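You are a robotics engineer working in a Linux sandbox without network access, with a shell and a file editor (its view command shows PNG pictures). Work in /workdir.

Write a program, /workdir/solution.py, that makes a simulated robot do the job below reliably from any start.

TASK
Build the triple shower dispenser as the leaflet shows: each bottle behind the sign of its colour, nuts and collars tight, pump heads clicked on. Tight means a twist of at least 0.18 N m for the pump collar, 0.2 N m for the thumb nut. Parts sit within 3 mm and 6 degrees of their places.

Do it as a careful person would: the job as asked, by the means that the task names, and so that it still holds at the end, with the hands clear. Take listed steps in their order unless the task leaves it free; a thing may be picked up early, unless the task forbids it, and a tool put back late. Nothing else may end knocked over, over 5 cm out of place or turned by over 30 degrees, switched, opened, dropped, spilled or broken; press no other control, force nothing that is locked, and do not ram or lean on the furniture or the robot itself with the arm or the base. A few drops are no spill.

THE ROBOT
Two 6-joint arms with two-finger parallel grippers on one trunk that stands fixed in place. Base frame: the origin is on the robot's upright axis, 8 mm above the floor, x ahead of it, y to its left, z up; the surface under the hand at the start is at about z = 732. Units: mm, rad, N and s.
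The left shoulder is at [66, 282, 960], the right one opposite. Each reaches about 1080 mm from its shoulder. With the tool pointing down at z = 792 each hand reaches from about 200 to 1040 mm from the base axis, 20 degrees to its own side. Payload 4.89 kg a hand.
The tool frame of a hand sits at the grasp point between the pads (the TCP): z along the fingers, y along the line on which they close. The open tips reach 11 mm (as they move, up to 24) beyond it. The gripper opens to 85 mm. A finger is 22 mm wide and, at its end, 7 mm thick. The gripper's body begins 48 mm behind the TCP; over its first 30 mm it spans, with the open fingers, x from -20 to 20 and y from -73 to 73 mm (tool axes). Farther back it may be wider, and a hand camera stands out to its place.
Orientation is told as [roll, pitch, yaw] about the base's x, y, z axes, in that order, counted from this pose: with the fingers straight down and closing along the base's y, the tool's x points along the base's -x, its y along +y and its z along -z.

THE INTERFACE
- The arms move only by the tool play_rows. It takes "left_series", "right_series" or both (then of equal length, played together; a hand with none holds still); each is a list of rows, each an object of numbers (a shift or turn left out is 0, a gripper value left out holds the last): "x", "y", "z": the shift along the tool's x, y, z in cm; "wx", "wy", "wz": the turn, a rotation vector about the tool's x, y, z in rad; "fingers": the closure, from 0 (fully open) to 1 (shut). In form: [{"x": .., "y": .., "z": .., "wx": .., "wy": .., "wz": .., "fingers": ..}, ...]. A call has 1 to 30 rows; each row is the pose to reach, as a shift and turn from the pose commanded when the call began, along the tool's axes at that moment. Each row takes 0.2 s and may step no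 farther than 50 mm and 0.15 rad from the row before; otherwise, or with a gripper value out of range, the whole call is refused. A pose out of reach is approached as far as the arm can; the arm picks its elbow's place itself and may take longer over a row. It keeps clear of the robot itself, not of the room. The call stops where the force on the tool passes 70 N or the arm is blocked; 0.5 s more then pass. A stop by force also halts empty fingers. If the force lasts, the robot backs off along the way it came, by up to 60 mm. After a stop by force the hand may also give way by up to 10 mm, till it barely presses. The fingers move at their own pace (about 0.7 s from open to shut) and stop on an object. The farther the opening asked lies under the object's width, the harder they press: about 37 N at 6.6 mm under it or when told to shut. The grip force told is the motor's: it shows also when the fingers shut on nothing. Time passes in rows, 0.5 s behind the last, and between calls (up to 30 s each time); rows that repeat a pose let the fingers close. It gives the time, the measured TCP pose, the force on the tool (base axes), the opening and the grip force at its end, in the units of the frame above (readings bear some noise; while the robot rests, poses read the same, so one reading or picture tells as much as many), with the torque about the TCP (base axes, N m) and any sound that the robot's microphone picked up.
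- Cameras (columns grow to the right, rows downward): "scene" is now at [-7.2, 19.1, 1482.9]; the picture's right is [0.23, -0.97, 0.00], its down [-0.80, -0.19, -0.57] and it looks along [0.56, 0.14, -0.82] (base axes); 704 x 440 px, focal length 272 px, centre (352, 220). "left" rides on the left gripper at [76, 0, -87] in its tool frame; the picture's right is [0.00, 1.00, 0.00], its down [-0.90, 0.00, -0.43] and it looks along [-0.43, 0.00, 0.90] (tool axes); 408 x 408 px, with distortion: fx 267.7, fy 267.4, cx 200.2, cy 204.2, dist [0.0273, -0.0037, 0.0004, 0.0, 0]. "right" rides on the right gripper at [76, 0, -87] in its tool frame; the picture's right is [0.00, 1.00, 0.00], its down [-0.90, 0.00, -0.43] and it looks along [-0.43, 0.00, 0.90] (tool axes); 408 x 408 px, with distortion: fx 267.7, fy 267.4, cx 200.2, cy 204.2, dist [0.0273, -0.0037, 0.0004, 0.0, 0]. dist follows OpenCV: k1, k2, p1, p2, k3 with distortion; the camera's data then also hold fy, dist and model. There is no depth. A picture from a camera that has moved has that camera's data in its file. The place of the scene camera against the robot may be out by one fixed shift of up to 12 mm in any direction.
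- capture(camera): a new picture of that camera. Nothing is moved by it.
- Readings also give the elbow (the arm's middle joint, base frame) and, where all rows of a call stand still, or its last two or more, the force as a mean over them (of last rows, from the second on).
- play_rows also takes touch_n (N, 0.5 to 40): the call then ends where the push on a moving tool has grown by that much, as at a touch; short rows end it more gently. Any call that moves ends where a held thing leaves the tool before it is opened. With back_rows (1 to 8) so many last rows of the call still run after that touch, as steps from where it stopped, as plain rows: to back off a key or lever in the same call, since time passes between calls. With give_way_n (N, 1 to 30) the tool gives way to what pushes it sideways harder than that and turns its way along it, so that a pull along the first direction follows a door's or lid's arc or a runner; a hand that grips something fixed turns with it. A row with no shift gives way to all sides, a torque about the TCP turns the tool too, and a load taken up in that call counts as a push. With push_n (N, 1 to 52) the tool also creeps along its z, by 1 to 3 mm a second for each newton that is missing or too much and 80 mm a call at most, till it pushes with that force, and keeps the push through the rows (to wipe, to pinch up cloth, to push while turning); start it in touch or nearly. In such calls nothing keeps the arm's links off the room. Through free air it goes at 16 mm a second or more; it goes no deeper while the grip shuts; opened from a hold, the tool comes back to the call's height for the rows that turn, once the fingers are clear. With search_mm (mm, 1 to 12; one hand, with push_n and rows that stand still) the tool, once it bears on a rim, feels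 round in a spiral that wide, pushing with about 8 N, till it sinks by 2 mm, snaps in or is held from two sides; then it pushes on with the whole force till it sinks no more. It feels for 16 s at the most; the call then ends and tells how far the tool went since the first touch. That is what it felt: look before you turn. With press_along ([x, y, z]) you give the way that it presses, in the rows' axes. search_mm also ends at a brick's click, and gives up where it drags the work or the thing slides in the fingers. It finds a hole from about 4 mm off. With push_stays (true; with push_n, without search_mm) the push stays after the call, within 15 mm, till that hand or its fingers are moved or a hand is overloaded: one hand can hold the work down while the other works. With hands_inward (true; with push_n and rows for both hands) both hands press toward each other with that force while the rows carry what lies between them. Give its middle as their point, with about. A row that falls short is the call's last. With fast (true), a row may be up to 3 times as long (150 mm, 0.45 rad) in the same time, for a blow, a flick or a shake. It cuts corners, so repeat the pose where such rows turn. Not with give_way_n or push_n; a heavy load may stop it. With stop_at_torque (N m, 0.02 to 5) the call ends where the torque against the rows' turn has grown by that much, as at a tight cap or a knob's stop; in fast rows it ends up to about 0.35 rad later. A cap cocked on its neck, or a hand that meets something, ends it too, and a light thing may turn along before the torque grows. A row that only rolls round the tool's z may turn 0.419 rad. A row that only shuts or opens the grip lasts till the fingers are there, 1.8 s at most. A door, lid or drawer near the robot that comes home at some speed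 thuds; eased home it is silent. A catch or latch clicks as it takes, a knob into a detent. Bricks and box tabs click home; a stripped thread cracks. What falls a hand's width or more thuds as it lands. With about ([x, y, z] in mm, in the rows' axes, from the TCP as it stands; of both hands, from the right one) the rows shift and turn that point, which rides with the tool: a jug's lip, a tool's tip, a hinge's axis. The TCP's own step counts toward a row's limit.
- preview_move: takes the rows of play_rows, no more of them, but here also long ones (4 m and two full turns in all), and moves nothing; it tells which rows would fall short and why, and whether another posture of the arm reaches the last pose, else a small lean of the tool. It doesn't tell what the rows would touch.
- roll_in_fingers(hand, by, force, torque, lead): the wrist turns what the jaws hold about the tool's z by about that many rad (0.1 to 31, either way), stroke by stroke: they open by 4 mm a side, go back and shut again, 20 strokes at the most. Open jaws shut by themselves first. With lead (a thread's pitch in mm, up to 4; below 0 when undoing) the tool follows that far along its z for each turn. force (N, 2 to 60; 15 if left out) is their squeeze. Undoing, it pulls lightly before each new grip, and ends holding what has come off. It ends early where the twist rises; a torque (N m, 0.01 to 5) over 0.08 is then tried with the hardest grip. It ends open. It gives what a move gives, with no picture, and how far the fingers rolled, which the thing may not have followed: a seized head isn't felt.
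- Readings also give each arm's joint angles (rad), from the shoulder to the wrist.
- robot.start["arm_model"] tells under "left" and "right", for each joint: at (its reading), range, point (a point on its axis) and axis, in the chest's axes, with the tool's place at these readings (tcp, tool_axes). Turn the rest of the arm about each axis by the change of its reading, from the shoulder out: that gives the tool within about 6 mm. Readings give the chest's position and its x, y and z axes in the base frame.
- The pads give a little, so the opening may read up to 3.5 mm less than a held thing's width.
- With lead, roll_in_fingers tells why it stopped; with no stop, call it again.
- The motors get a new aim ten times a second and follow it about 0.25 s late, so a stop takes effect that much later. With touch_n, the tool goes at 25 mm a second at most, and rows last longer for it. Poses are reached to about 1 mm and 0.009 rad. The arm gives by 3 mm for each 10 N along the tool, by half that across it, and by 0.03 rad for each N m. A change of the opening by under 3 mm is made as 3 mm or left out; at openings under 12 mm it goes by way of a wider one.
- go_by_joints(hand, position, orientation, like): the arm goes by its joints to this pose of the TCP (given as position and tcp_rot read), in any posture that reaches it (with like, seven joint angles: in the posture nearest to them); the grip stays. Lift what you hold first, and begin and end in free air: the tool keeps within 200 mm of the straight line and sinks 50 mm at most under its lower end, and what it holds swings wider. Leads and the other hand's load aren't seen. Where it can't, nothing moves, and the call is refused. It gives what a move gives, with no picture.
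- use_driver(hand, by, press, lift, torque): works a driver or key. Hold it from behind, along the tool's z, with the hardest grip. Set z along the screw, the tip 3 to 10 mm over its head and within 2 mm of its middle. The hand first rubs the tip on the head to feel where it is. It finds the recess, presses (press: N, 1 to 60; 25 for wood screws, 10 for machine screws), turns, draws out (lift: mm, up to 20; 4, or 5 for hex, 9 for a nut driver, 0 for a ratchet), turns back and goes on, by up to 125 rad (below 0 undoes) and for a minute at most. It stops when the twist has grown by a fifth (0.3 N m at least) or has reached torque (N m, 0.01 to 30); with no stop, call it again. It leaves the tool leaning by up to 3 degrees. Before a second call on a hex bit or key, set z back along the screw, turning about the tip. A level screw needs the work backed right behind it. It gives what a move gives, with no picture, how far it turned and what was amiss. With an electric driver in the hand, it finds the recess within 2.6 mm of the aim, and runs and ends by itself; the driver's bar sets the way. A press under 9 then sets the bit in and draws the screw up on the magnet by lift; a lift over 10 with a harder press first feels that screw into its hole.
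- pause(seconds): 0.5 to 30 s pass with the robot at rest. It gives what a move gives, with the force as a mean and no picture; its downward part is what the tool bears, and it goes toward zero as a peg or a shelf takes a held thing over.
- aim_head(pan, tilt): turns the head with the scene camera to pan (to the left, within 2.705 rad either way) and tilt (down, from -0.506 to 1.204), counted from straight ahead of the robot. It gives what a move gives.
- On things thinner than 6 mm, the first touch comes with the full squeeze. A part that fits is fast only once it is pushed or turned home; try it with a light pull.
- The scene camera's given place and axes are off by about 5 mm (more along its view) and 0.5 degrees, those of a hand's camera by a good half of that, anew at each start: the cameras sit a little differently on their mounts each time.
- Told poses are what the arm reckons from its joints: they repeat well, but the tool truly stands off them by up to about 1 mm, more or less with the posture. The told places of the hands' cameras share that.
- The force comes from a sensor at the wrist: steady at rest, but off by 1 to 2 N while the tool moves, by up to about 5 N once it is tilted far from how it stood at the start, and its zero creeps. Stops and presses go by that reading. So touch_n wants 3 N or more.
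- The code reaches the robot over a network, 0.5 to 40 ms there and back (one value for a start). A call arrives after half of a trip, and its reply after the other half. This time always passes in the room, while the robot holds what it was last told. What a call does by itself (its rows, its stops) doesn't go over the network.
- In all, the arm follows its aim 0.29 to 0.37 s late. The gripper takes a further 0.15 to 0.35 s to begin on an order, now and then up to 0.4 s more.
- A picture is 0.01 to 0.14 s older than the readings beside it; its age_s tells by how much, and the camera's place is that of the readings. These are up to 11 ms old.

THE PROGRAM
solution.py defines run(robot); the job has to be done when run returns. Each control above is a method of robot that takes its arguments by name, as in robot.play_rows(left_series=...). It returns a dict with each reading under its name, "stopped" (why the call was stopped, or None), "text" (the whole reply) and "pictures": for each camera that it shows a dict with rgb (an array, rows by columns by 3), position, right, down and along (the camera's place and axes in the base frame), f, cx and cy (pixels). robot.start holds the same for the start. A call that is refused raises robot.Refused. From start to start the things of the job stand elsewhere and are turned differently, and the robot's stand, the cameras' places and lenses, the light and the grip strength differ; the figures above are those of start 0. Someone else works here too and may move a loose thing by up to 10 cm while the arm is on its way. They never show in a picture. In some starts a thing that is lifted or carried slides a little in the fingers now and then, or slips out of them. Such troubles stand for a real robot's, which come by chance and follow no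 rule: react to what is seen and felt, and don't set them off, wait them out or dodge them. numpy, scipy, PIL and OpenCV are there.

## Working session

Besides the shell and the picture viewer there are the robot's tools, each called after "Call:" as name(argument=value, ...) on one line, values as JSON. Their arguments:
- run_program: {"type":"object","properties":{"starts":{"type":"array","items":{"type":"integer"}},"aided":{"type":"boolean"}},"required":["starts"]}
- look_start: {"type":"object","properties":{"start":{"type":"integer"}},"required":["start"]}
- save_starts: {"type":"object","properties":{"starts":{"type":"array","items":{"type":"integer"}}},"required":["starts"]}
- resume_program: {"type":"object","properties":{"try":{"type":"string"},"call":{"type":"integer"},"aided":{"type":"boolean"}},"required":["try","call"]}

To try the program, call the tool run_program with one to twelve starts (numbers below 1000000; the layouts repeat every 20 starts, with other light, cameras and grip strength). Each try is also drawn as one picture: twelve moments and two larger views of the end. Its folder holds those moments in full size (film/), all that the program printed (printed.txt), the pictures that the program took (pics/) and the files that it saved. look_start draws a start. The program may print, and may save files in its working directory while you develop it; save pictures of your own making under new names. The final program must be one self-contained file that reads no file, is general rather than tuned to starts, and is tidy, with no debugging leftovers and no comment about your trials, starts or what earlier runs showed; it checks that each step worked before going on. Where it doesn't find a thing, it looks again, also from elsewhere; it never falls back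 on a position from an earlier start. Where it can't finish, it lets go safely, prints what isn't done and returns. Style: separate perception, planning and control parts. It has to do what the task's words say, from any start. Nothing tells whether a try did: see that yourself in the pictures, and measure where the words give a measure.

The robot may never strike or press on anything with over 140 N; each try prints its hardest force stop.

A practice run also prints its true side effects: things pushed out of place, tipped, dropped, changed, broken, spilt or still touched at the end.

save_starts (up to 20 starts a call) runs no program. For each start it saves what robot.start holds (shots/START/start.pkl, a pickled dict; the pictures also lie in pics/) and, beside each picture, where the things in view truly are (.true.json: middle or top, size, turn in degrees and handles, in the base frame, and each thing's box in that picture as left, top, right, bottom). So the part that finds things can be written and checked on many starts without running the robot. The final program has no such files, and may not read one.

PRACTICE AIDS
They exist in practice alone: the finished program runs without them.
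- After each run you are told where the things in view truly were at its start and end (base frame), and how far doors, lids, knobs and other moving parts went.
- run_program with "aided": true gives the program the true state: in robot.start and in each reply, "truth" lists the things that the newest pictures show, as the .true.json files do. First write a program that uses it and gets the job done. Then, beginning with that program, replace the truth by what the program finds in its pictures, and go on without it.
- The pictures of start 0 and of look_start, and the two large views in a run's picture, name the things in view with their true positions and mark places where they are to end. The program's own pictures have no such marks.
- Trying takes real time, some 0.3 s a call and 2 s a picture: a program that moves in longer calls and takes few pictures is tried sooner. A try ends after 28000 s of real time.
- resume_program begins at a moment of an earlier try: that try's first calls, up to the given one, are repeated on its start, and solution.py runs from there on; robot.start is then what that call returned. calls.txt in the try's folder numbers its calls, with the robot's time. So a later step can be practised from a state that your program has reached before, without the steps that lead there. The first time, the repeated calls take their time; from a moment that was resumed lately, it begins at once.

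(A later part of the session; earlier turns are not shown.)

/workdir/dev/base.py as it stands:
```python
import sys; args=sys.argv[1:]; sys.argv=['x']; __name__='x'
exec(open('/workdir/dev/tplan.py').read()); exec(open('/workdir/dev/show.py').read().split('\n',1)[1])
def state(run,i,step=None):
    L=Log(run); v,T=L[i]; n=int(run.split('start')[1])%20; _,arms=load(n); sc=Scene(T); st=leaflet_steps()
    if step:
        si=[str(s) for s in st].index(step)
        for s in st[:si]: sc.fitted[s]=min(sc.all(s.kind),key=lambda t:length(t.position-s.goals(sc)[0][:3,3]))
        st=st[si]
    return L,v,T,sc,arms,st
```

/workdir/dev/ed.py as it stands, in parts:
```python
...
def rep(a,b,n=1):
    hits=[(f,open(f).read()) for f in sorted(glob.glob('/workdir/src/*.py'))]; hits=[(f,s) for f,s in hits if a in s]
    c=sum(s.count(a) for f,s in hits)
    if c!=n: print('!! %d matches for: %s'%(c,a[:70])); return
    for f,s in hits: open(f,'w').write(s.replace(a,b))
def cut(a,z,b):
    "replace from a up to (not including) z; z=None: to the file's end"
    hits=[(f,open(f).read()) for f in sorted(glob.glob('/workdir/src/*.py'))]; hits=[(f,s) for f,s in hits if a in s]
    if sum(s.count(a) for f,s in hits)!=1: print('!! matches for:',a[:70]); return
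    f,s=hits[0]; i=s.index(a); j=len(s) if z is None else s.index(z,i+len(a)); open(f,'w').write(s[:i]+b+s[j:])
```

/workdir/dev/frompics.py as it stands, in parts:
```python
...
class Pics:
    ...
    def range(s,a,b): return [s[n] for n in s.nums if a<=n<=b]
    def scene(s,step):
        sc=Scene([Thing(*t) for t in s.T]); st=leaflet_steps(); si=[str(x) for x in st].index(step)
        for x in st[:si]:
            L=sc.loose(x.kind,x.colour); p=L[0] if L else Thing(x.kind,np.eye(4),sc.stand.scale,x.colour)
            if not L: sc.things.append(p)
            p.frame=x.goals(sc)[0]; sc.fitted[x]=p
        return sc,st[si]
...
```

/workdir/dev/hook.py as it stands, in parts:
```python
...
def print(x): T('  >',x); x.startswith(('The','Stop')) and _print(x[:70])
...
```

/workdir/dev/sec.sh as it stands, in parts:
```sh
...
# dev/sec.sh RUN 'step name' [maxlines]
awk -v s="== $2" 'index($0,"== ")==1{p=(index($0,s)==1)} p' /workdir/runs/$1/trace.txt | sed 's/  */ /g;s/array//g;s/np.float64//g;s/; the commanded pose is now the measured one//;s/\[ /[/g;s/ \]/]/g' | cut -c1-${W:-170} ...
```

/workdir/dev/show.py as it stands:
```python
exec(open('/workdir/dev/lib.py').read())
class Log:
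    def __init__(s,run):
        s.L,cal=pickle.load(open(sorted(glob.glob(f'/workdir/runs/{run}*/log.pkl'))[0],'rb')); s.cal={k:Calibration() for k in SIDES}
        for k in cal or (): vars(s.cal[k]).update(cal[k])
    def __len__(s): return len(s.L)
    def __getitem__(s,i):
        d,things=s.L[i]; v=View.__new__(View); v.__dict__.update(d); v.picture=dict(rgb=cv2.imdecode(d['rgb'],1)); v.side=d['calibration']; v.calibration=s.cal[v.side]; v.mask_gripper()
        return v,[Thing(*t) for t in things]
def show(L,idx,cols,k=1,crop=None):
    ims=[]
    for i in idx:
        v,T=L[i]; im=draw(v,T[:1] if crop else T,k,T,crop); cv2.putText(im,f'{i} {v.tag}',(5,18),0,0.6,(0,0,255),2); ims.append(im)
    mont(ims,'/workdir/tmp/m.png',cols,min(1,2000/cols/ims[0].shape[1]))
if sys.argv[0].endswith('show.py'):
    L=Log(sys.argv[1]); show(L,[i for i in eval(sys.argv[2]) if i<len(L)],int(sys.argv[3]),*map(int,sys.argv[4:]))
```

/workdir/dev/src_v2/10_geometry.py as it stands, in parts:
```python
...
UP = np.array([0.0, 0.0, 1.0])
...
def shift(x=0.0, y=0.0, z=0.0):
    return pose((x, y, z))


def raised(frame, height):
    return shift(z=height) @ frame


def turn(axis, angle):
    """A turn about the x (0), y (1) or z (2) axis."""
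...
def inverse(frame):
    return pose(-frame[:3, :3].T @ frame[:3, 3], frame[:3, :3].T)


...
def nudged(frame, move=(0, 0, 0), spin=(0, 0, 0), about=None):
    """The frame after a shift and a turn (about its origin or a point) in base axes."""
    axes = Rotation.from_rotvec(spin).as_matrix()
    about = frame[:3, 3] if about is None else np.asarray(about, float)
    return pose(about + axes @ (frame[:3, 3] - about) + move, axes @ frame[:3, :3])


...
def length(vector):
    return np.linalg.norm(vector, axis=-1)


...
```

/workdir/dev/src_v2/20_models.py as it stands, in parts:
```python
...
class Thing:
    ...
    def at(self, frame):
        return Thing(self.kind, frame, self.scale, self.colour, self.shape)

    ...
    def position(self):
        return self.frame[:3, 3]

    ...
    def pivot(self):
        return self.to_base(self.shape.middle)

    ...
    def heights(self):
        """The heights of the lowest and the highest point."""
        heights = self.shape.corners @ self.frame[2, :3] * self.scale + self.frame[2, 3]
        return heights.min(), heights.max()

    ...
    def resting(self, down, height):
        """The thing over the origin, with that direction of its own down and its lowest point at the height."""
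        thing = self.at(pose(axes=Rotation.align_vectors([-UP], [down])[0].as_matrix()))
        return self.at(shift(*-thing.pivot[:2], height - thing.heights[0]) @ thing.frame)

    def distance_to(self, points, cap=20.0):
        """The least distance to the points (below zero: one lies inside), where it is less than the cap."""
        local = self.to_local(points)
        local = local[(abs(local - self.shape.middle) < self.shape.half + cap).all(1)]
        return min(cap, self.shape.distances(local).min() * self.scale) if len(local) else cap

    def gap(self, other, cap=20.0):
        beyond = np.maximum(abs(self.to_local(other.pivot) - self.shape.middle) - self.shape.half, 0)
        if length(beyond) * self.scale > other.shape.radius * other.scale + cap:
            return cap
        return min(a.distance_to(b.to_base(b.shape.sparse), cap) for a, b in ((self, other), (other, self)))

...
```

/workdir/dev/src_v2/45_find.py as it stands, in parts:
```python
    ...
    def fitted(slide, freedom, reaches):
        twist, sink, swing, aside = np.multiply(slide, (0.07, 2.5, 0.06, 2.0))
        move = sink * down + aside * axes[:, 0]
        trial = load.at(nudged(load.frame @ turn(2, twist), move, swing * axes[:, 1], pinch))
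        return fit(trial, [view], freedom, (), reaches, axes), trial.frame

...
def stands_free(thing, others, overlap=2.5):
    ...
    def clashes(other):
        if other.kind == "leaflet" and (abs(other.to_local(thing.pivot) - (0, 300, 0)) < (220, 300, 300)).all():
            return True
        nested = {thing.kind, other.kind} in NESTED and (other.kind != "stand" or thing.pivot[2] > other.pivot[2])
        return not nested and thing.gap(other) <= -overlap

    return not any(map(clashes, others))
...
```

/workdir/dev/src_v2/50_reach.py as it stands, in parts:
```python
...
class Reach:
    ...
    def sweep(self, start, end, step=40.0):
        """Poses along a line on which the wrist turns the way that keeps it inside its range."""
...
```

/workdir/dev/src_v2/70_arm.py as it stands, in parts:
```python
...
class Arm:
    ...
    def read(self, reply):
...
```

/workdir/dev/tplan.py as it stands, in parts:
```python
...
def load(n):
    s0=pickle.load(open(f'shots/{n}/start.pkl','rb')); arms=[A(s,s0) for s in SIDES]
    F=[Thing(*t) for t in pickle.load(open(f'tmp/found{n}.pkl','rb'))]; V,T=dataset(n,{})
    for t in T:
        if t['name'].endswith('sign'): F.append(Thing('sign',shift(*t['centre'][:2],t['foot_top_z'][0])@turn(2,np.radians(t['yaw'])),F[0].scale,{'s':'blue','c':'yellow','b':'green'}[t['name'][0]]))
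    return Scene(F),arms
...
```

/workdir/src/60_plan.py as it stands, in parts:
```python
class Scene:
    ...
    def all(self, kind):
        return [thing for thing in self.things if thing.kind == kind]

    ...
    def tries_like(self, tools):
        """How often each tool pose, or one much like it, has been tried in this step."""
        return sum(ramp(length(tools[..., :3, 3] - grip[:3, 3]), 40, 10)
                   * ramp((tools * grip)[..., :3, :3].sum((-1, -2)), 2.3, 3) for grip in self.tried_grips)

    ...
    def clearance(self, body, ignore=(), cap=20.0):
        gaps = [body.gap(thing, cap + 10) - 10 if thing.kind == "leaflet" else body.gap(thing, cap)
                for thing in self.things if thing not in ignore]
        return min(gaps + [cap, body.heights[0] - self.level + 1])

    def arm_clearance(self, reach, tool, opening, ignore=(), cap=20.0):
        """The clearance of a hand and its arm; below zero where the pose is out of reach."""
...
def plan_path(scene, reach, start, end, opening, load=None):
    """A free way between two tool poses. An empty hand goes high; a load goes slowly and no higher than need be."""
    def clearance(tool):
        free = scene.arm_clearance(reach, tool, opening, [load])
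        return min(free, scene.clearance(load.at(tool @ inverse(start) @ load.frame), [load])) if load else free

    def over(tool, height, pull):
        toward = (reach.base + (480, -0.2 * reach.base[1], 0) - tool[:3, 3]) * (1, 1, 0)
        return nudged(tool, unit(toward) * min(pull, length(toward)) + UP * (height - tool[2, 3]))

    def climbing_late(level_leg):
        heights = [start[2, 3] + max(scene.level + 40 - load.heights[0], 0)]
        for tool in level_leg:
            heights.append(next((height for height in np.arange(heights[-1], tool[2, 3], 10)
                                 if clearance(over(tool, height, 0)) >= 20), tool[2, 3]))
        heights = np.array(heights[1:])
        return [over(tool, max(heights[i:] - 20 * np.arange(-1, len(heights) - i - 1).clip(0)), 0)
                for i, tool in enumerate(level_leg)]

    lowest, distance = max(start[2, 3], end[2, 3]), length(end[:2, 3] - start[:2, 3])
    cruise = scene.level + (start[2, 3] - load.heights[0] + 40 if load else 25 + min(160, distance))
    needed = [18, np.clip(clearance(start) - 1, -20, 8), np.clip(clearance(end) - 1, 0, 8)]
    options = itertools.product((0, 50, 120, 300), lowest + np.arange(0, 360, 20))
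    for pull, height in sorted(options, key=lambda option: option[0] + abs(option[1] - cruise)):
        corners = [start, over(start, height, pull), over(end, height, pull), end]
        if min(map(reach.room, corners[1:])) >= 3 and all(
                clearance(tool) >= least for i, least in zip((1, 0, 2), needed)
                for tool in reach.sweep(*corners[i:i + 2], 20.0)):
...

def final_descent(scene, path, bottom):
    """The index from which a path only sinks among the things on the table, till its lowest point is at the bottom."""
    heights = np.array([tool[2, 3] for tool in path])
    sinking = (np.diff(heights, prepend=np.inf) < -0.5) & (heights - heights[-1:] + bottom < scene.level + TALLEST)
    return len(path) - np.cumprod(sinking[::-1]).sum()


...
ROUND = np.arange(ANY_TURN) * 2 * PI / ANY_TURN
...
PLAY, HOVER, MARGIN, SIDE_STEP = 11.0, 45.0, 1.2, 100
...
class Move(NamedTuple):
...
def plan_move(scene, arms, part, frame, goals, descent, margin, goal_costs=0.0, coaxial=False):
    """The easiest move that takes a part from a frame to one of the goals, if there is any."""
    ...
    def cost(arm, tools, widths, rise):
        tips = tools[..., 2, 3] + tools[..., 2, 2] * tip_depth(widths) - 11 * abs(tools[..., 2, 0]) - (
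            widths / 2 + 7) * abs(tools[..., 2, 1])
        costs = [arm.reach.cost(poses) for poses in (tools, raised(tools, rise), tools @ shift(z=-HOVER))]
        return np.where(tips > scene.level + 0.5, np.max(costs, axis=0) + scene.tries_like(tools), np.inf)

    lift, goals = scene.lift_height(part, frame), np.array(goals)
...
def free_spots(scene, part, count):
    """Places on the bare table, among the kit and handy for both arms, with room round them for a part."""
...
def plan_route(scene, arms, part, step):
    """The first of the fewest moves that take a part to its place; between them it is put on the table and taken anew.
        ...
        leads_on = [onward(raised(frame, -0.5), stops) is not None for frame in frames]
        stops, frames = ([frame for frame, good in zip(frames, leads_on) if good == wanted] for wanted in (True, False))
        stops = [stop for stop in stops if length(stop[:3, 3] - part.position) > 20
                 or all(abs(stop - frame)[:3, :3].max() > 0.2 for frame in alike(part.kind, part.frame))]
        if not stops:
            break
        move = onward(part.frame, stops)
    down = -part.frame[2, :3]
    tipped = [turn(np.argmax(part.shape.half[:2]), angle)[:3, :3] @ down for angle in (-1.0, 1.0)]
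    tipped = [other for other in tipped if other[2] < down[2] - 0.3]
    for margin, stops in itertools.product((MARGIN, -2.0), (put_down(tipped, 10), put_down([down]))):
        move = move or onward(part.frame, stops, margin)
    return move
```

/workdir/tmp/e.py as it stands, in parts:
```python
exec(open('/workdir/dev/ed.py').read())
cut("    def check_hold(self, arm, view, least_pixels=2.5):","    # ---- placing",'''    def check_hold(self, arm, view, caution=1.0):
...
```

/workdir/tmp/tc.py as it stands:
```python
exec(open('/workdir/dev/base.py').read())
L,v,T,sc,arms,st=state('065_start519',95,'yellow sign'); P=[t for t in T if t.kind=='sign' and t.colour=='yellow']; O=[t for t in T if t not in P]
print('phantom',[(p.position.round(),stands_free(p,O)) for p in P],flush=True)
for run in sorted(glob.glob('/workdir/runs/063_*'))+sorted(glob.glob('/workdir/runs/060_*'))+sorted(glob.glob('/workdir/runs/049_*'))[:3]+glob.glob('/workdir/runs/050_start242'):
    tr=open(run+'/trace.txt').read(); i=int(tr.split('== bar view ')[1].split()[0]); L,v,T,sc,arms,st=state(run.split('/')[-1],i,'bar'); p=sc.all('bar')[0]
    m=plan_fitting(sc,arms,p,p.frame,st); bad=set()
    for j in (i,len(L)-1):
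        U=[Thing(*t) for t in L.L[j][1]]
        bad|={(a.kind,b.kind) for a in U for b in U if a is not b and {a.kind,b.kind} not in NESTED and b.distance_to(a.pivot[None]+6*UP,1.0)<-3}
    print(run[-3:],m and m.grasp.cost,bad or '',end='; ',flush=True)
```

```bash
cd /workdir && grep -h -A22 "def distance_to" src/*.py && cat > tmp/td.py <<'E'
exec(open('/workdir/dev/base.py').read())
L,v,T,sc,arms,st=state('065_start519',95,'yellow sign'); p=[t for t in T if t.kind=='sign' and t.colour=='yellow'][0]
print([(t.colour,t.position.round(),t.distance_to(p.pivot[None]+6*UP,1.0),p.gap(t)) for t in T if t.kind=='bottle'])
L,v,T,sc,arms,st=state('065_start519',260,'middle insert'); p=T[0]; m=plan_route(sc,arms,p,st); a=m.arm
s=raised(p.frame@m.grasp.frame,m.lift); e=raised(m.goal,m.descent+15)@m.grasp.frame; p.frame=raised(p.frame,m.lift)
def cl(t): return round(min(sc.arm_clearance(a.reach,t,m.grasp.width,[p]),sc.clearance(p.at(t@inverse(s)@p.frame),[p])))
for h in ROUND[::3]:
    print([cl(nudged(s,d*turn(2,h)[:3,0])) for d in range(0,130,10)],[min(cl(raised(nudged(s,d*turn(2,h)[:3,0]),z)) for z in range(0,200,10)) for d in (70,120)])
L,v,T,sc,arms,st=state('065_start508',496,'right head'); sc.things=[t for t in T if not(t.kind=='head' and t not in sc.fitted.values())]
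p=min([t for t in T if t.kind=='head'],key=lambda t:length(t.position[:2]-(640,-109))); sc.things.append(p); spots=free_spots(sc,p,3)
for ax in (0,1):
  for ang in (-2,-1.6,-1.3,1.3,1.6,2):
    d=turn(ax,ang)[:3,:3]@UP; F=[shift(*s)@turn(2,y)@p.resting(d,sc.level+10).frame for s in spots for y in ROUND[::3]]
    m=plan_move(sc,arms,p,p.frame,np.array(F),10,MARGIN); print(ax,ang,m and (m.grasp.cost,round(np.degrees(np.arccos(-m.grasp.frame[2,2]))),m.arm.reach.cost(p.frame@m.grasp.frame).round(1),m.arm.reach.cost(m.goal@m.grasp.frame).round(1)),end=' | ')
E
timeout 100 python3 tmp/td.py | sed 's/np.float64//g;s/array//g'
```

```text
    def distance_to(self, points, cap=20.0):
        """The least distance to the points (below zero: one lies inside), where it is less than the cap."""
        local = self.to_local(points)
        local = local[(abs(local - self.shape.middle) < self.shape.half + cap).all(1)]
        return min(cap, self.shape.distances(local).min() * self.scale) if len(local) else cap

    def gap(self, other, cap=20.0):
        beyond = np.maximum(abs(self.to_local(other.pivot) - self.shape.middle) - self.shape.half, 0)
        if length(beyond) * self.scale > other.shape.radius * other.scale + cap:
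            return cap
        return min(a.distance_to(b.to_base(b.shape.sparse), cap) for a, b in ((self, other), (other, self)))

    def hides(self, eye, points):
        sight, to_middle = unit(points - eye), self.pivot - eye
        near = length(np.cross(sight, to_middle)) < self.shape.radius * self.scale
        if near.any():
            near[near] = self.shape.hides(self.to_local(eye), self.to_local((points - 1.5 * sight)[near]), 0.3)
        return near


def tip_depth(opening):
    """How far the finger tips reach beyond the TCP."""
    return np.sqrt(57.2 ** 2 - (opening / 2 - 5.6) ** 2) - 32.7
[('blue', ([489., 354., 736.]), 1.0, 20.0), ('yellow', ([654., 291., 738.]), (-7.987028812669678), (-1.987028812669678)), ('green', ([603., 203., 738.]), 1.0, 20.0)]
[14, 14, 14, 14, 14, 18, 20, 16, 8, 2, -6, -10, -12] [-6, -13]
[14, 14, 15, 18, 20, 20, 18, 11, 4, -3, -3, -4, -4] [-6, -6]
[14, 15, 17, 19, 20, 11, 1, 1, 7, -2, -2, 8, 7] [-4, 7]
[14, 10, 9, 10, 12, 11, 12, 15, 20, 20, 20, 20, 20] [15, 20]
[14, 12, 9, 7, 3, 2, 2, 2, 1, -2, -2, 2, 2] [2, 2]
[14, 14, 15, 14, 13, 11, 5, 2, 0, -2, -100, -100, -100] [2, -100]
[14, 14, 14, 14, 14, 15, 8, -2, -1, 8, 14, 14, 14] [-4, 14]
[14, 14, 14, 12, 11, 11, 12, 14, 8, 1, -6, -6, -1] [-5, -2]
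0 -2 (5.5, 120, (2.3), (3.1)) | 0 -1.6 (3.0, 150, (1.5), (2.4)) | 0 -1.3 (3.0, 150, (1.2), (1.7)) | 0 1.3 (3.0, 150, (1.2), (1.7)) | 0 1.6 (3.0, 150, (1.3), (2.3)) | 0 2 (4.0, 120, (3.0), (2.0)) | 1 -2 None | 1 -1.6 (3.0, 150, (1.4), (2.3)) | 1 -1.3 (3.0, 150, (1.2), (1.7)) | 1 1.3 (3.0, 150, (1.2), (1.7)) | 1 1.6 (3.0, 150, (1.5), (2.4)) | 1 2 (5.5, 120, (2.5), (2.1)) | 
```

```bash
cd /workdir; grep -c "ways_out\|buried" src/45_find.py src/60_plan.py; python3 - <<'E'
exec(open('/workdir/dev/ed.py').read())
rep('''@ down for angle in (-1.0, 1.0)]''','''@ down for angle in (-1.6, -1.0, 1.0, 1.6)]''')
cut('''    lowest, distance = max(start[2, 3], end[2, 3])''','''def final_descent''','''    def ways_out():
        yield start
        for aside in (nudged(start, 70 * turn(2, heading)[:3, 0]) for heading in ROUND[::3]):
            if load and all(clearance(tool) >= needed[1] for tool in reach.sweep(start, aside, 10.0)):
                yield aside

    lowest, distance = max(start[2, 3], end[2, 3]), length(end[:2, 3] - start[:2, 3])
    cruise = scene.level + (start[2, 3] - load.heights[0] + 40 if load else 25 + min(160, distance))
    needed = [18, np.clip(clearance(start) - 1, -20, 8), np.clip(clearance(end) - 1, 0, 8)]
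    options = sorted(itertools.product((0, 50, 120, 300), lowest + np.arange(0, 360, 20)),
                     key=lambda option: option[0] + abs(option[1] - cruise))
    for out in ways_out():
        for pull, height in options:
            corners = [out, over(out, height, pull), over(end, height, pull), end]
            if min(map(reach.room, corners[1:])) >= 3 and all(
                    clearance(tool) >= least for i, least in zip((1, 0, 2), needed)
                    for tool in reach.sweep(*corners[i:i + 2], 20.0)):
                if load and not pull:
                    corners[1:3] = climbing_late(corners[1:2] + reach.sweep(*corners[1:3], 20.0))[:-1] + corners[2:3]
                return [tool for a, b in itertools.pairwise([start, *corners]) if not np.allclose(a, b, atol=1e-3)
                        for tool in reach.sweep(a, b, 30.0 if load else 40.0)]
    return None


''')
rep('''    """A free way between two tool poses. An empty hand goes high; a load goes slowly and no higher than need be."""
''','''    """A free way between two tool poses.

    An empty hand goes high. A load goes slowly and no higher than need be, and sideways first if it is under something.
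    """
''')
rep('''        return np.where(tips > scene.level + 0.5, np.max(costs, axis=0) + scene.tries_like(tools), np.inf)
''','''        tries = scene.tries_like(tools)
        return np.where((tips > scene.level + 0.5) & (tries < 4.5), np.max(costs, axis=0) + tries, np.inf)
''')
rep('''        return not nested and thing.gap(other) <= -overlap
''','''        buried = other.distance_to(thing.pivot[None] + 6 * UP, 1.0) < -3
        return not nested and (buried or thing.gap(other) <= -overlap)
''')
E
(timeout 130 python3 tmp/ta.py "065_start519:260:middle insert:601:-254" "065_start508:496:right head:640:-109" 065_start503:112:bar:501:112 > tmp/a.txt 2>&1 &
timeout 130 python3 tmp/tc.py > tmp/b.txt 2>&1; wait); sleep 1; cat tmp/a.txt tmp/b.txt | sed 's/np.float64//g;s/array//g' | cut -c1-420; echo; awk 'length>120' src/*.py; dev/build.sh
```

```text
src/45_find.py:0
src/60_plan.py:0
065_start519:260:middle insert:601:-254 [ 601.12 -254.32  746.43] 0.03155029387132702
    ('right', 'grasp', ([ 20.,   5., 113.]), 'tilt', (60.0), 'cost', 6.5, 'final', True, 'goal', ([553., -29., 765.]), 'goal up', (0.0), 'h', (27.1), 'lift', 30)
    t 1
    wide True [ 467.66 -238.69  808.09] [ 0.47 -0.23 -0.85] path True [20.0, 20.0, 20.0, 20.0, 20.0, 20.0, 20.0, 20.0, 20.0, 20.0]
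    carry True [(20, 14), (20, 20), (20, 15), (20, -4), (20, 8), (20, 20), (20, 20), (20, 20), (20, 20), (20, 20)]
065_start508:496:right head:640:-109 [ 639.78 -109.11  758.49] -1.0000000000000002
    ('right', 'grasp', ([  9.,   0., -11.]), 'tilt', (150.0), 'cost', 3.0, 'final', False, 'goal', ([641., -79., 757.]), 'goal up', (88.0), 'h', (10.0), 'lift', 30)
    t 52
    wide True [ 670.62 -116.46  808.73] [-0.49  0.12 -0.87] path True [(14.4), 20.0, 20.0, 20.0, 20.0, 20.0, 20.0, 20.0, 20.0, 20.0]
    carry True [(20, 20), (20, 20), (20, 20), (20, 20), (20, 20), (20, 20), (20, 20), (20, 20), (20, 20), (20, 20)]
065_start503:112:bar:501:112 [500.88 112.24 774.88] 0.9640555950068511
    ('left', 'grasp', ([108.,   0.,  19.]), 'tilt', (0.0), 'cost', 5.0, 'final', True, 'goal', ([583.,  94., 838.]), 'goal up', (0.0), 'h', (96.3), 'lift', 30)
    t 1
    wide True [500.39 221.32 852.63] [-0.26 -0.05 -0.96] path True [(6.5), (10.7), (14.1), 20.0, 20.0, 20.0, 20.0, 20.0, 20.0, 20.0]
    carry True [(8, 20), (11, 20), (17, 20), (20, 20), (20, 20), (20, 20), (20, 20), (20, 20), (20, 20), (20, 20)]
phantom [(([650., 279., 740.]), False)]
307 0.0 ; 308 0.0 ; 309 0.0 ; 310 0.0 ; 311 0.0 ; 312 0.0 ; 313 0.0 ; 315 0.0 ; 316 0.0 ; 238 0.0 ; 239 0.0 ; 240 0.0 ; 243 0.0 ; 244 0.0 ; 246 0.0 ; 254 0.0 ; 257 0.0 ; 265 0.0 ; 224 0.0 ; 225 0.0 ; 226 0.0 ; 242 0.0 ; 

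unused: []
unused methods: []
```

```bash
cd /workdir; cat src/*.py | cmp - solution.py && echo plain build; cp solution.py dev/final_v3.py; md5sum solution.py
```

```text
plain build
e0cd58cc4b362f72155eb3b9cd13d9bb  solution.py
```

Call:
run_program(starts=[607,608,609,610,618,619])

```text
start 607: the program ran to its end; ended at 2064 s after 997 calls; force stops 0; side effects: none; picture: runs/067_start607/film.png
truly, at the start (base frame, mm): dispenser stand middle [584.0, 215.0, 808.0], turned -169.0 degrees; drip tray middle [445.0, 467.0, 759.0], turned -69.0 degrees; square bottle middle [585.0, 444.0, 806.0], turned -97.0 degrees; pump insert middle [696.0, 21.0, 822.0], turned -101.0 degrees; square bottle middle [573.0, 534.0, 806.0], turned -100.0 degrees; conditioner sign middle [358.0, 507.0, 768.0], turned -97.0 degrees; pump insert middle [686.0, -31.0, 822.0], turned -101.0 degrees; square bottle middle [675.0, 359.0, 806.0], turned -86.0 degrees; pump insert middle [676.0, -82.0, 822.0], turned -101.0 degrees; locking bar middle [372.0, 179.0, 766.0], turned -100.0 degrees; pump collar middle [591.0, -30.0, 758.0], turned -49.0 degrees; pump head middle [440.0, -5.0, 770.0], turned -76.0 degrees; pump collar middle [587.0, -136.0, 758.0], turned 75.0 degrees; pump head middle [440.0, -58.0, 770.0], turned -23.0 degrees; pump collar middle [613.0, -236.0, 758.0], turned 84.0 degrees; pump head middle [467.0, -112.0, 770.0], turned -76.0 degrees
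truly, at the end (base frame, mm): dispenser stand middle [584.0, 216.0, 808.0], turned -169.0 degrees; drip tray middle [580.0, 240.0, 768.0], turned -168.0 degrees; square bottle middle [653.0, 196.0, 815.0], turned -78.0 degrees; shampoo sign middle [635.0, 286.0, 772.0], turned -169.0 degrees; pump insert middle [591.0, 184.0, 840.0], turned -79.0 degrees; square bottle middle [591.0, 184.0, 815.0], turned -167.0 degrees; conditioner sign middle [572.0, 274.0, 772.0], turned -168.0 degrees; pump insert middle [652.0, 197.0, 840.0], turned -77.0 degrees; square bottle middle [529.0, 171.0, 815.0], turned -78.0 degrees; body wash sign middle [511.0, 261.0, 772.0], turned -168.0 degrees; pump insert middle [529.0, 172.0, 840.0], turned -92.0 degrees; locking bar middle [591.0, 183.0, 850.0], turned 11.0 degrees; pump collar middle [591.0, 184.0, 868.0], turned -174.0 degrees; pump head middle [587.0, 203.0, 904.0], turned -168.0 degrees; pump collar middle [653.0, 196.0, 868.0], turned -54.0 degrees; pump head middle [648.0, 216.0, 903.0], turned -168.0 degrees
The dispenser is built.

start 608: the program ran to its end; ended at 2516 s after 1207 calls; force stops 0; side effects: none; picture: runs/067_start608/film.png
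truly, at the start (base frame, mm): dispenser stand middle [785.0, 66.0, 795.0], turned 95.0 degrees; drip tray middle [736.0, 368.0, 746.0], turned -86.0 degrees; square bottle middle [931.0, 264.0, 792.0], turned -71.0 degrees; shampoo sign middle [601.0, 264.0, 755.0], turned -95.0 degrees; pump insert middle [811.0, -232.0, 808.0], turned -81.0 degrees; square bottle middle [890.0, 448.0, 792.0], turned -77.0 degrees; conditioner sign middle [613.0, 391.0, 755.0], turned -95.0 degrees; pump insert middle [818.0, -283.0, 808.0], turned -81.0 degrees; square bottle middle [798.0, 274.0, 792.0], turned -93.0 degrees; body wash sign middle [607.0, 327.0, 755.0], turned -95.0 degrees; pump insert middle [826.0, -334.0, 808.0], turned -81.0 degrees; locking bar middle [563.0, 71.0, 752.0], turned -94.0 degrees; pump collar middle [659.0, -116.0, 744.0], turned 146.0 degrees; pump head middle [652.0, -192.0, 757.0], turned -92.0 degrees; pump collar middle [768.0, -153.0, 744.0], turned 88.0 degrees; pump head middle [637.0, -242.0, 757.0], turned -124.0 degrees
truly, at the end (base frame, mm): dispenser stand middle [784.0, 66.0, 795.0], turned 96.0 degrees; drip tray middle [809.0, 68.0, 755.0], turned 96.0 degrees; square bottle middle [758.0, 1.0, 801.0], turned -84.0 degrees; shampoo sign middle [847.0, 10.0, 759.0], turned 96.0 degrees; pump insert middle [746.0, 124.0, 825.0], turned -53.0 degrees; square bottle middle [752.0, 62.0, 801.0], turned -86.0 degrees; conditioner sign middle [841.0, 72.0, 759.0], turned 96.0 degrees; pump insert middle [758.0, 1.0, 825.0], turned -57.0 degrees; square bottle middle [746.0, 124.0, 801.0], turned -85.0 degrees; body wash sign middle [836.0, 132.0, 759.0], turned 96.0 degrees; pump insert middle [752.0, 63.0, 825.0], turned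 -56.0 degrees; locking bar middle [752.0, 63.0, 835.0], turned -84.0 degrees; pump collar middle [758.0, 1.0, 853.0], turned 120.0 degrees; pump head middle [771.0, 64.0, 888.0], turned 95.0 degrees; pump collar middle [752.0, 62.0, 853.0], turned 77.0 degrees; pump head middle [777.0, 3.0, 888.0], turned 96.0 degrees
right nut: the nut slipped out of the fingers
right nut: the nut is not where it was
middle head: the head slipped out of the fingers
The dispenser is built.

start 609: the program ran to its end; ended at 2166 s after 1086 calls; force stops 0; side effects: none; picture: runs/067_start609/film.png
truly, at the start (base frame, mm): dispenser stand middle [774.0, 83.0, 806.0], turned 94.0 degrees; drip tray middle [925.0, 160.0, 757.0], turned 91.0 degrees; square bottle middle [827.0, 415.0, 803.0], turned -108.0 degrees; shampoo sign middle [740.0, 379.0, 766.0], turned -98.0 degrees; pump insert middle [858.0, -128.0, 819.0], turned -77.0 degrees; square bottle middle [954.0, 397.0, 803.0], turned -94.0 degrees; conditioner sign middle [758.0, 505.0, 766.0], turned -98.0 degrees; pump insert middle [870.0, -179.0, 819.0], turned -77.0 degrees; square bottle middle [815.0, 299.0, 803.0], turned -110.0 degrees; body wash sign middle [749.0, 442.0, 766.0], turned -98.0 degrees; pump insert middle [881.0, -229.0, 819.0], turned -77.0 degrees; locking bar middle [605.0, 158.0, 765.0], turned -91.0 degrees; pump collar middle [783.0, -124.0, 756.0], turned 94.0 degrees; pump head middle [692.0, -161.0, 769.0], turned -97.0 degrees; pump collar middle [788.0, -188.0, 756.0], turned 85.0 degrees; pump head middle [674.0, -218.0, 769.0], turned -142.0 degrees
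truly, at the end (base frame, mm): dispenser stand middle [774.0, 83.0, 806.0], turned 94.0 degrees; drip tray middle [799.0, 85.0, 766.0], turned -86.0 degrees; square bottle middle [746.0, 19.0, 812.0], turned -176.0 degrees; shampoo sign middle [836.0, 25.0, 770.0], turned 94.0 degrees; pump insert middle [747.0, 19.0, 837.0], turned -61.0 degrees; square bottle middle [743.0, 81.0, 812.0], turned -87.0 degrees; conditioner sign middle [832.0, 87.0, 770.0], turned 94.0 degrees; pump insert middle [738.0, 143.0, 837.0], turned -56.0 degrees; square bottle middle [738.0, 142.0, 812.0], turned -86.0 degrees; body wash sign middle [828.0, 148.0, 770.0], turned 94.0 degrees; pump insert middle [742.0, 82.0, 837.0], turned -43.0 degrees; locking bar middle [743.0, 81.0, 847.0], turned -86.0 degrees; pump collar middle [743.0, 81.0, 864.0], turned -138.0 degrees; pump head middle [758.0, 144.0, 899.0], turned 95.0 degrees; pump collar middle [746.0, 19.0, 864.0], turned -143.0 degrees; pump head middle [762.0, 83.0, 899.0], turned 94.0 degrees
tray: no grasp takes the tray to its place
right nut: the nut slipped out of the fingers
right nut: the nut is not where it was
The dispenser is built.

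start 610: the program ran to its end; ended at 2264 s after 1045 calls; force stops 0; side effects: none; picture: runs/067_start610/film.png
truly, at the start (base frame, mm): dispenser stand middle [538.0, 69.0, 794.0], turned 76.0 degrees; drip tray middle [471.0, 344.0, 743.0], turned -84.0 degrees; square bottle middle [663.0, 327.0, 791.0], turned -88.0 degrees; shampoo sign middle [323.0, 269.0, 753.0], turned -116.0 degrees; pump insert middle [644.0, -154.0, 808.0], turned -105.0 degrees; square bottle middle [602.0, 425.0, 791.0], turned -77.0 degrees; conditioner sign middle [382.0, 387.0, 753.0], turned -116.0 degrees; pump insert middle [631.0, -206.0, 808.0], turned -105.0 degrees; square bottle middle [572.0, 300.0, 791.0], turned -97.0 degrees; body wash sign middle [353.0, 328.0, 753.0], turned -116.0 degrees; pump insert middle [617.0, -257.0, 808.0], turned -105.0 degrees; locking bar middle [363.0, 49.0, 749.0], turned -75.0 degrees; pump collar middle [469.0, -128.0, 742.0], turned 96.0 degrees; pump head middle [446.0, -196.0, 756.0], turned 17.0 degrees; pump collar middle [535.0, -172.0, 742.0], turned 96.0 degrees; pump head middle [442.0, -257.0, 756.0], turned -73.0 degrees
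truly, at the end (base frame, mm): dispenser stand middle [537.0, 69.0, 794.0], turned 76.0 degrees; drip tray middle [562.0, 63.0, 753.0], turned 76.0 degrees; square bottle middle [490.0, 15.0, 801.0], turned -103.0 degrees; shampoo sign middle [580.0, -7.0, 757.0], turned 76.0 degrees; pump insert middle [505.0, 78.0, 826.0], turned -84.0 degrees; square bottle middle [505.0, 77.0, 801.0], turned -104.0 degrees; conditioner sign middle [595.0, 56.0, 757.0], turned 76.0 degrees; pump insert middle [490.0, 15.0, 826.0], turned -86.0 degrees; square bottle middle [520.0, 139.0, 801.0], turned -103.0 degrees; body wash sign middle [611.0, 118.0, 757.0], turned 76.0 degrees; pump insert middle [520.0, 140.0, 826.0], turned -59.0 degrees; locking bar middle [505.0, 77.0, 836.0], turned -104.0 degrees; pump collar middle [520.0, 139.0, 854.0], turned -163.0 degrees; pump head middle [510.0, 10.0, 891.0], turned 76.0 degrees; pump collar middle [490.0, 15.0, 855.0], turned -177.0 degrees; pump head middle [525.0, 73.0, 891.0], turned 76.0 degrees
yellow sign: the yellow sign lies otherwise than it seemed
The dispenser is built.

start 618: the program ran to its end; ended at 2219 s after 1078 calls; force stops 0; side effects: none; picture: runs/067_start618/film.png
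truly, at the start (base frame, mm): dispenser stand middle [519.0, 82.0, 796.0], turned -121.0 degrees; drip tray middle [413.0, 407.0, 741.0], turned -91.0 degrees; square bottle middle [501.0, 389.0, 793.0], turned -65.0 degrees; pump insert middle [551.0, -149.0, 811.0], turned -86.0 degrees; square bottle middle [587.0, 476.0, 793.0], turned -74.0 degrees; conditioner sign middle [306.0, 397.0, 752.0], turned -89.0 degrees; pump insert middle [555.0, -207.0, 811.0], turned -86.0 degrees; square bottle middle [591.0, 320.0, 793.0], turned -108.0 degrees; pump insert middle [559.0, -265.0, 811.0], turned -86.0 degrees; locking bar middle [304.0, 48.0, 746.0], turned -89.0 degrees; pump collar middle [468.0, -149.0, 740.0], turned 93.0 degrees; pump head middle [369.0, -194.0, 753.0], turned -87.0 degrees; pump collar middle [446.0, -212.0, 740.0], turned -87.0 degrees; pump head middle [372.0, -248.0, 753.0], turned -87.0 degrees; pump collar middle [483.0, -289.0, 740.0], turned 105.0 degrees; pump head middle [375.0, -303.0, 753.0], turned -87.0 degrees
truly, at the end (base frame, mm): dispenser stand middle [519.0, 82.0, 796.0], turned -121.0 degrees; drip tray middle [496.0, 97.0, 752.0], turned -121.0 degrees; square bottle middle [586.0, 123.0, 804.0], turned -121.0 degrees; shampoo sign middle [499.0, 176.0, 756.0], turned -121.0 degrees; pump insert middle [551.0, 64.0, 831.0], turned -76.0 degrees; square bottle middle [550.0, 64.0, 804.0], turned -121.0 degrees; conditioner sign middle [463.0, 115.0, 756.0], turned -120.0 degrees; pump insert middle [586.0, 124.0, 831.0], turned -60.0 degrees; square bottle middle [515.0, 4.0, 804.0], turned -121.0 degrees; body wash sign middle [428.0, 55.0, 756.0], turned -121.0 degrees; pump insert middle [515.0, 4.0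, 831.0], turned -61.0 degrees; locking bar middle [550.0, 63.0, 842.0], turned 59.0 degrees; pump collar middle [586.0, 123.0, 862.0], turned 27.0 degrees; pump head middle [532.0, 75.0, 902.0], turned -120.0 degrees; pump collar middle [550.0, 64.0, 862.0], turned -152.0 degrees; pump head middle [568.0, 135.0, 902.0], turned -121.0 degrees
yellow sign: the fingers did not close on the yellow sign
The dispenser is built.

start 619: the program ran to its end; ended at 2046 s after 985 calls; force stops 0; side effects: none; picture: runs/067_start619/film.png
truly, at the start (base frame, mm): dispenser stand middle [559.0, 5.0, 799.0], turned 174.0 degrees; drip tray middle [618.0, 517.0, 748.0], turned 28.0 degrees; square bottle middle [490.0, 355.0, 796.0], turned -126.0 degrees; shampoo sign middle [363.0, 244.0, 757.0], turned -85.0 degrees; pump insert middle [598.0, -188.0, 813.0], turned -85.0 degrees; square bottle middle [654.0, 291.0, 796.0], turned -109.0 degrees; conditioner sign middle [351.0, 379.0, 757.0], turned -85.0 degrees; pump insert middle [603.0, -243.0, 813.0], turned -85.0 degrees; square bottle middle [603.0, 203.0, 796.0], turned -59.0 degrees; body wash sign middle [357.0, 312.0, 757.0], turned -85.0 degrees; pump insert middle [608.0, -297.0, 813.0], turned -85.0 degrees; locking bar middle [347.0, -16.0, 755.0], turned -95.0 degrees; pump collar middle [509.0, -160.0, 746.0], turned 117.0 degrees; pump head middle [425.0, -248.0, 760.0], turned 95.0 degrees; pump collar middle [516.0, -273.0, 746.0], turned 95.0 degrees; pump head middle [410.0, -314.0, 760.0], turned -80.0 degrees
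truly, at the end (base frame, mm): dispenser stand middle [559.0, 4.0, 799.0], turned 174.0 degrees; drip tray middle [562.0, 30.0, 757.0], turned -6.0 degrees; square bottle middle [621.0, -36.0, 806.0], turned 174.0 degrees; shampoo sign middle [631.0, 60.0, 761.0], turned 174.0 degrees; pump insert middle [556.0, -30.0, 832.0], turned -64.0 degrees; square bottle middle [556.0, -30.0, 806.0], turned -95.0 degrees; conditioner sign middle [565.0, 66.0, 761.0], turned 174.0 degrees; pump insert middle [621.0, -36.0, 832.0], turned -67.0 degrees; square bottle middle [491.0, -23.0, 806.0], turned -94.0 degrees; body wash sign middle [500.0, 72.0, 761.0], turned 175.0 degrees; pump insert middle [491.0, -23.0, 832.0], turned -64.0 degrees; locking bar middle [556.0, -30.0, 843.0], turned 175.0 degrees; pump collar middle [621.0, -36.0, 861.0], turned 40.0 degrees; pump head middle [492.0, -2.0, 898.0], turned 176.0 degrees; pump collar middle [491.0, -23.0, 861.0], turned 20.0 degrees; pump head middle [624.0, -15.0, 898.0], turned 173.0 degrees
The dispenser is built.
```

```bash
cd /workdir; md5sum solution.py
```

```text
e0cd58cc4b362f72155eb3b9cd13d9bb  solution.py
```

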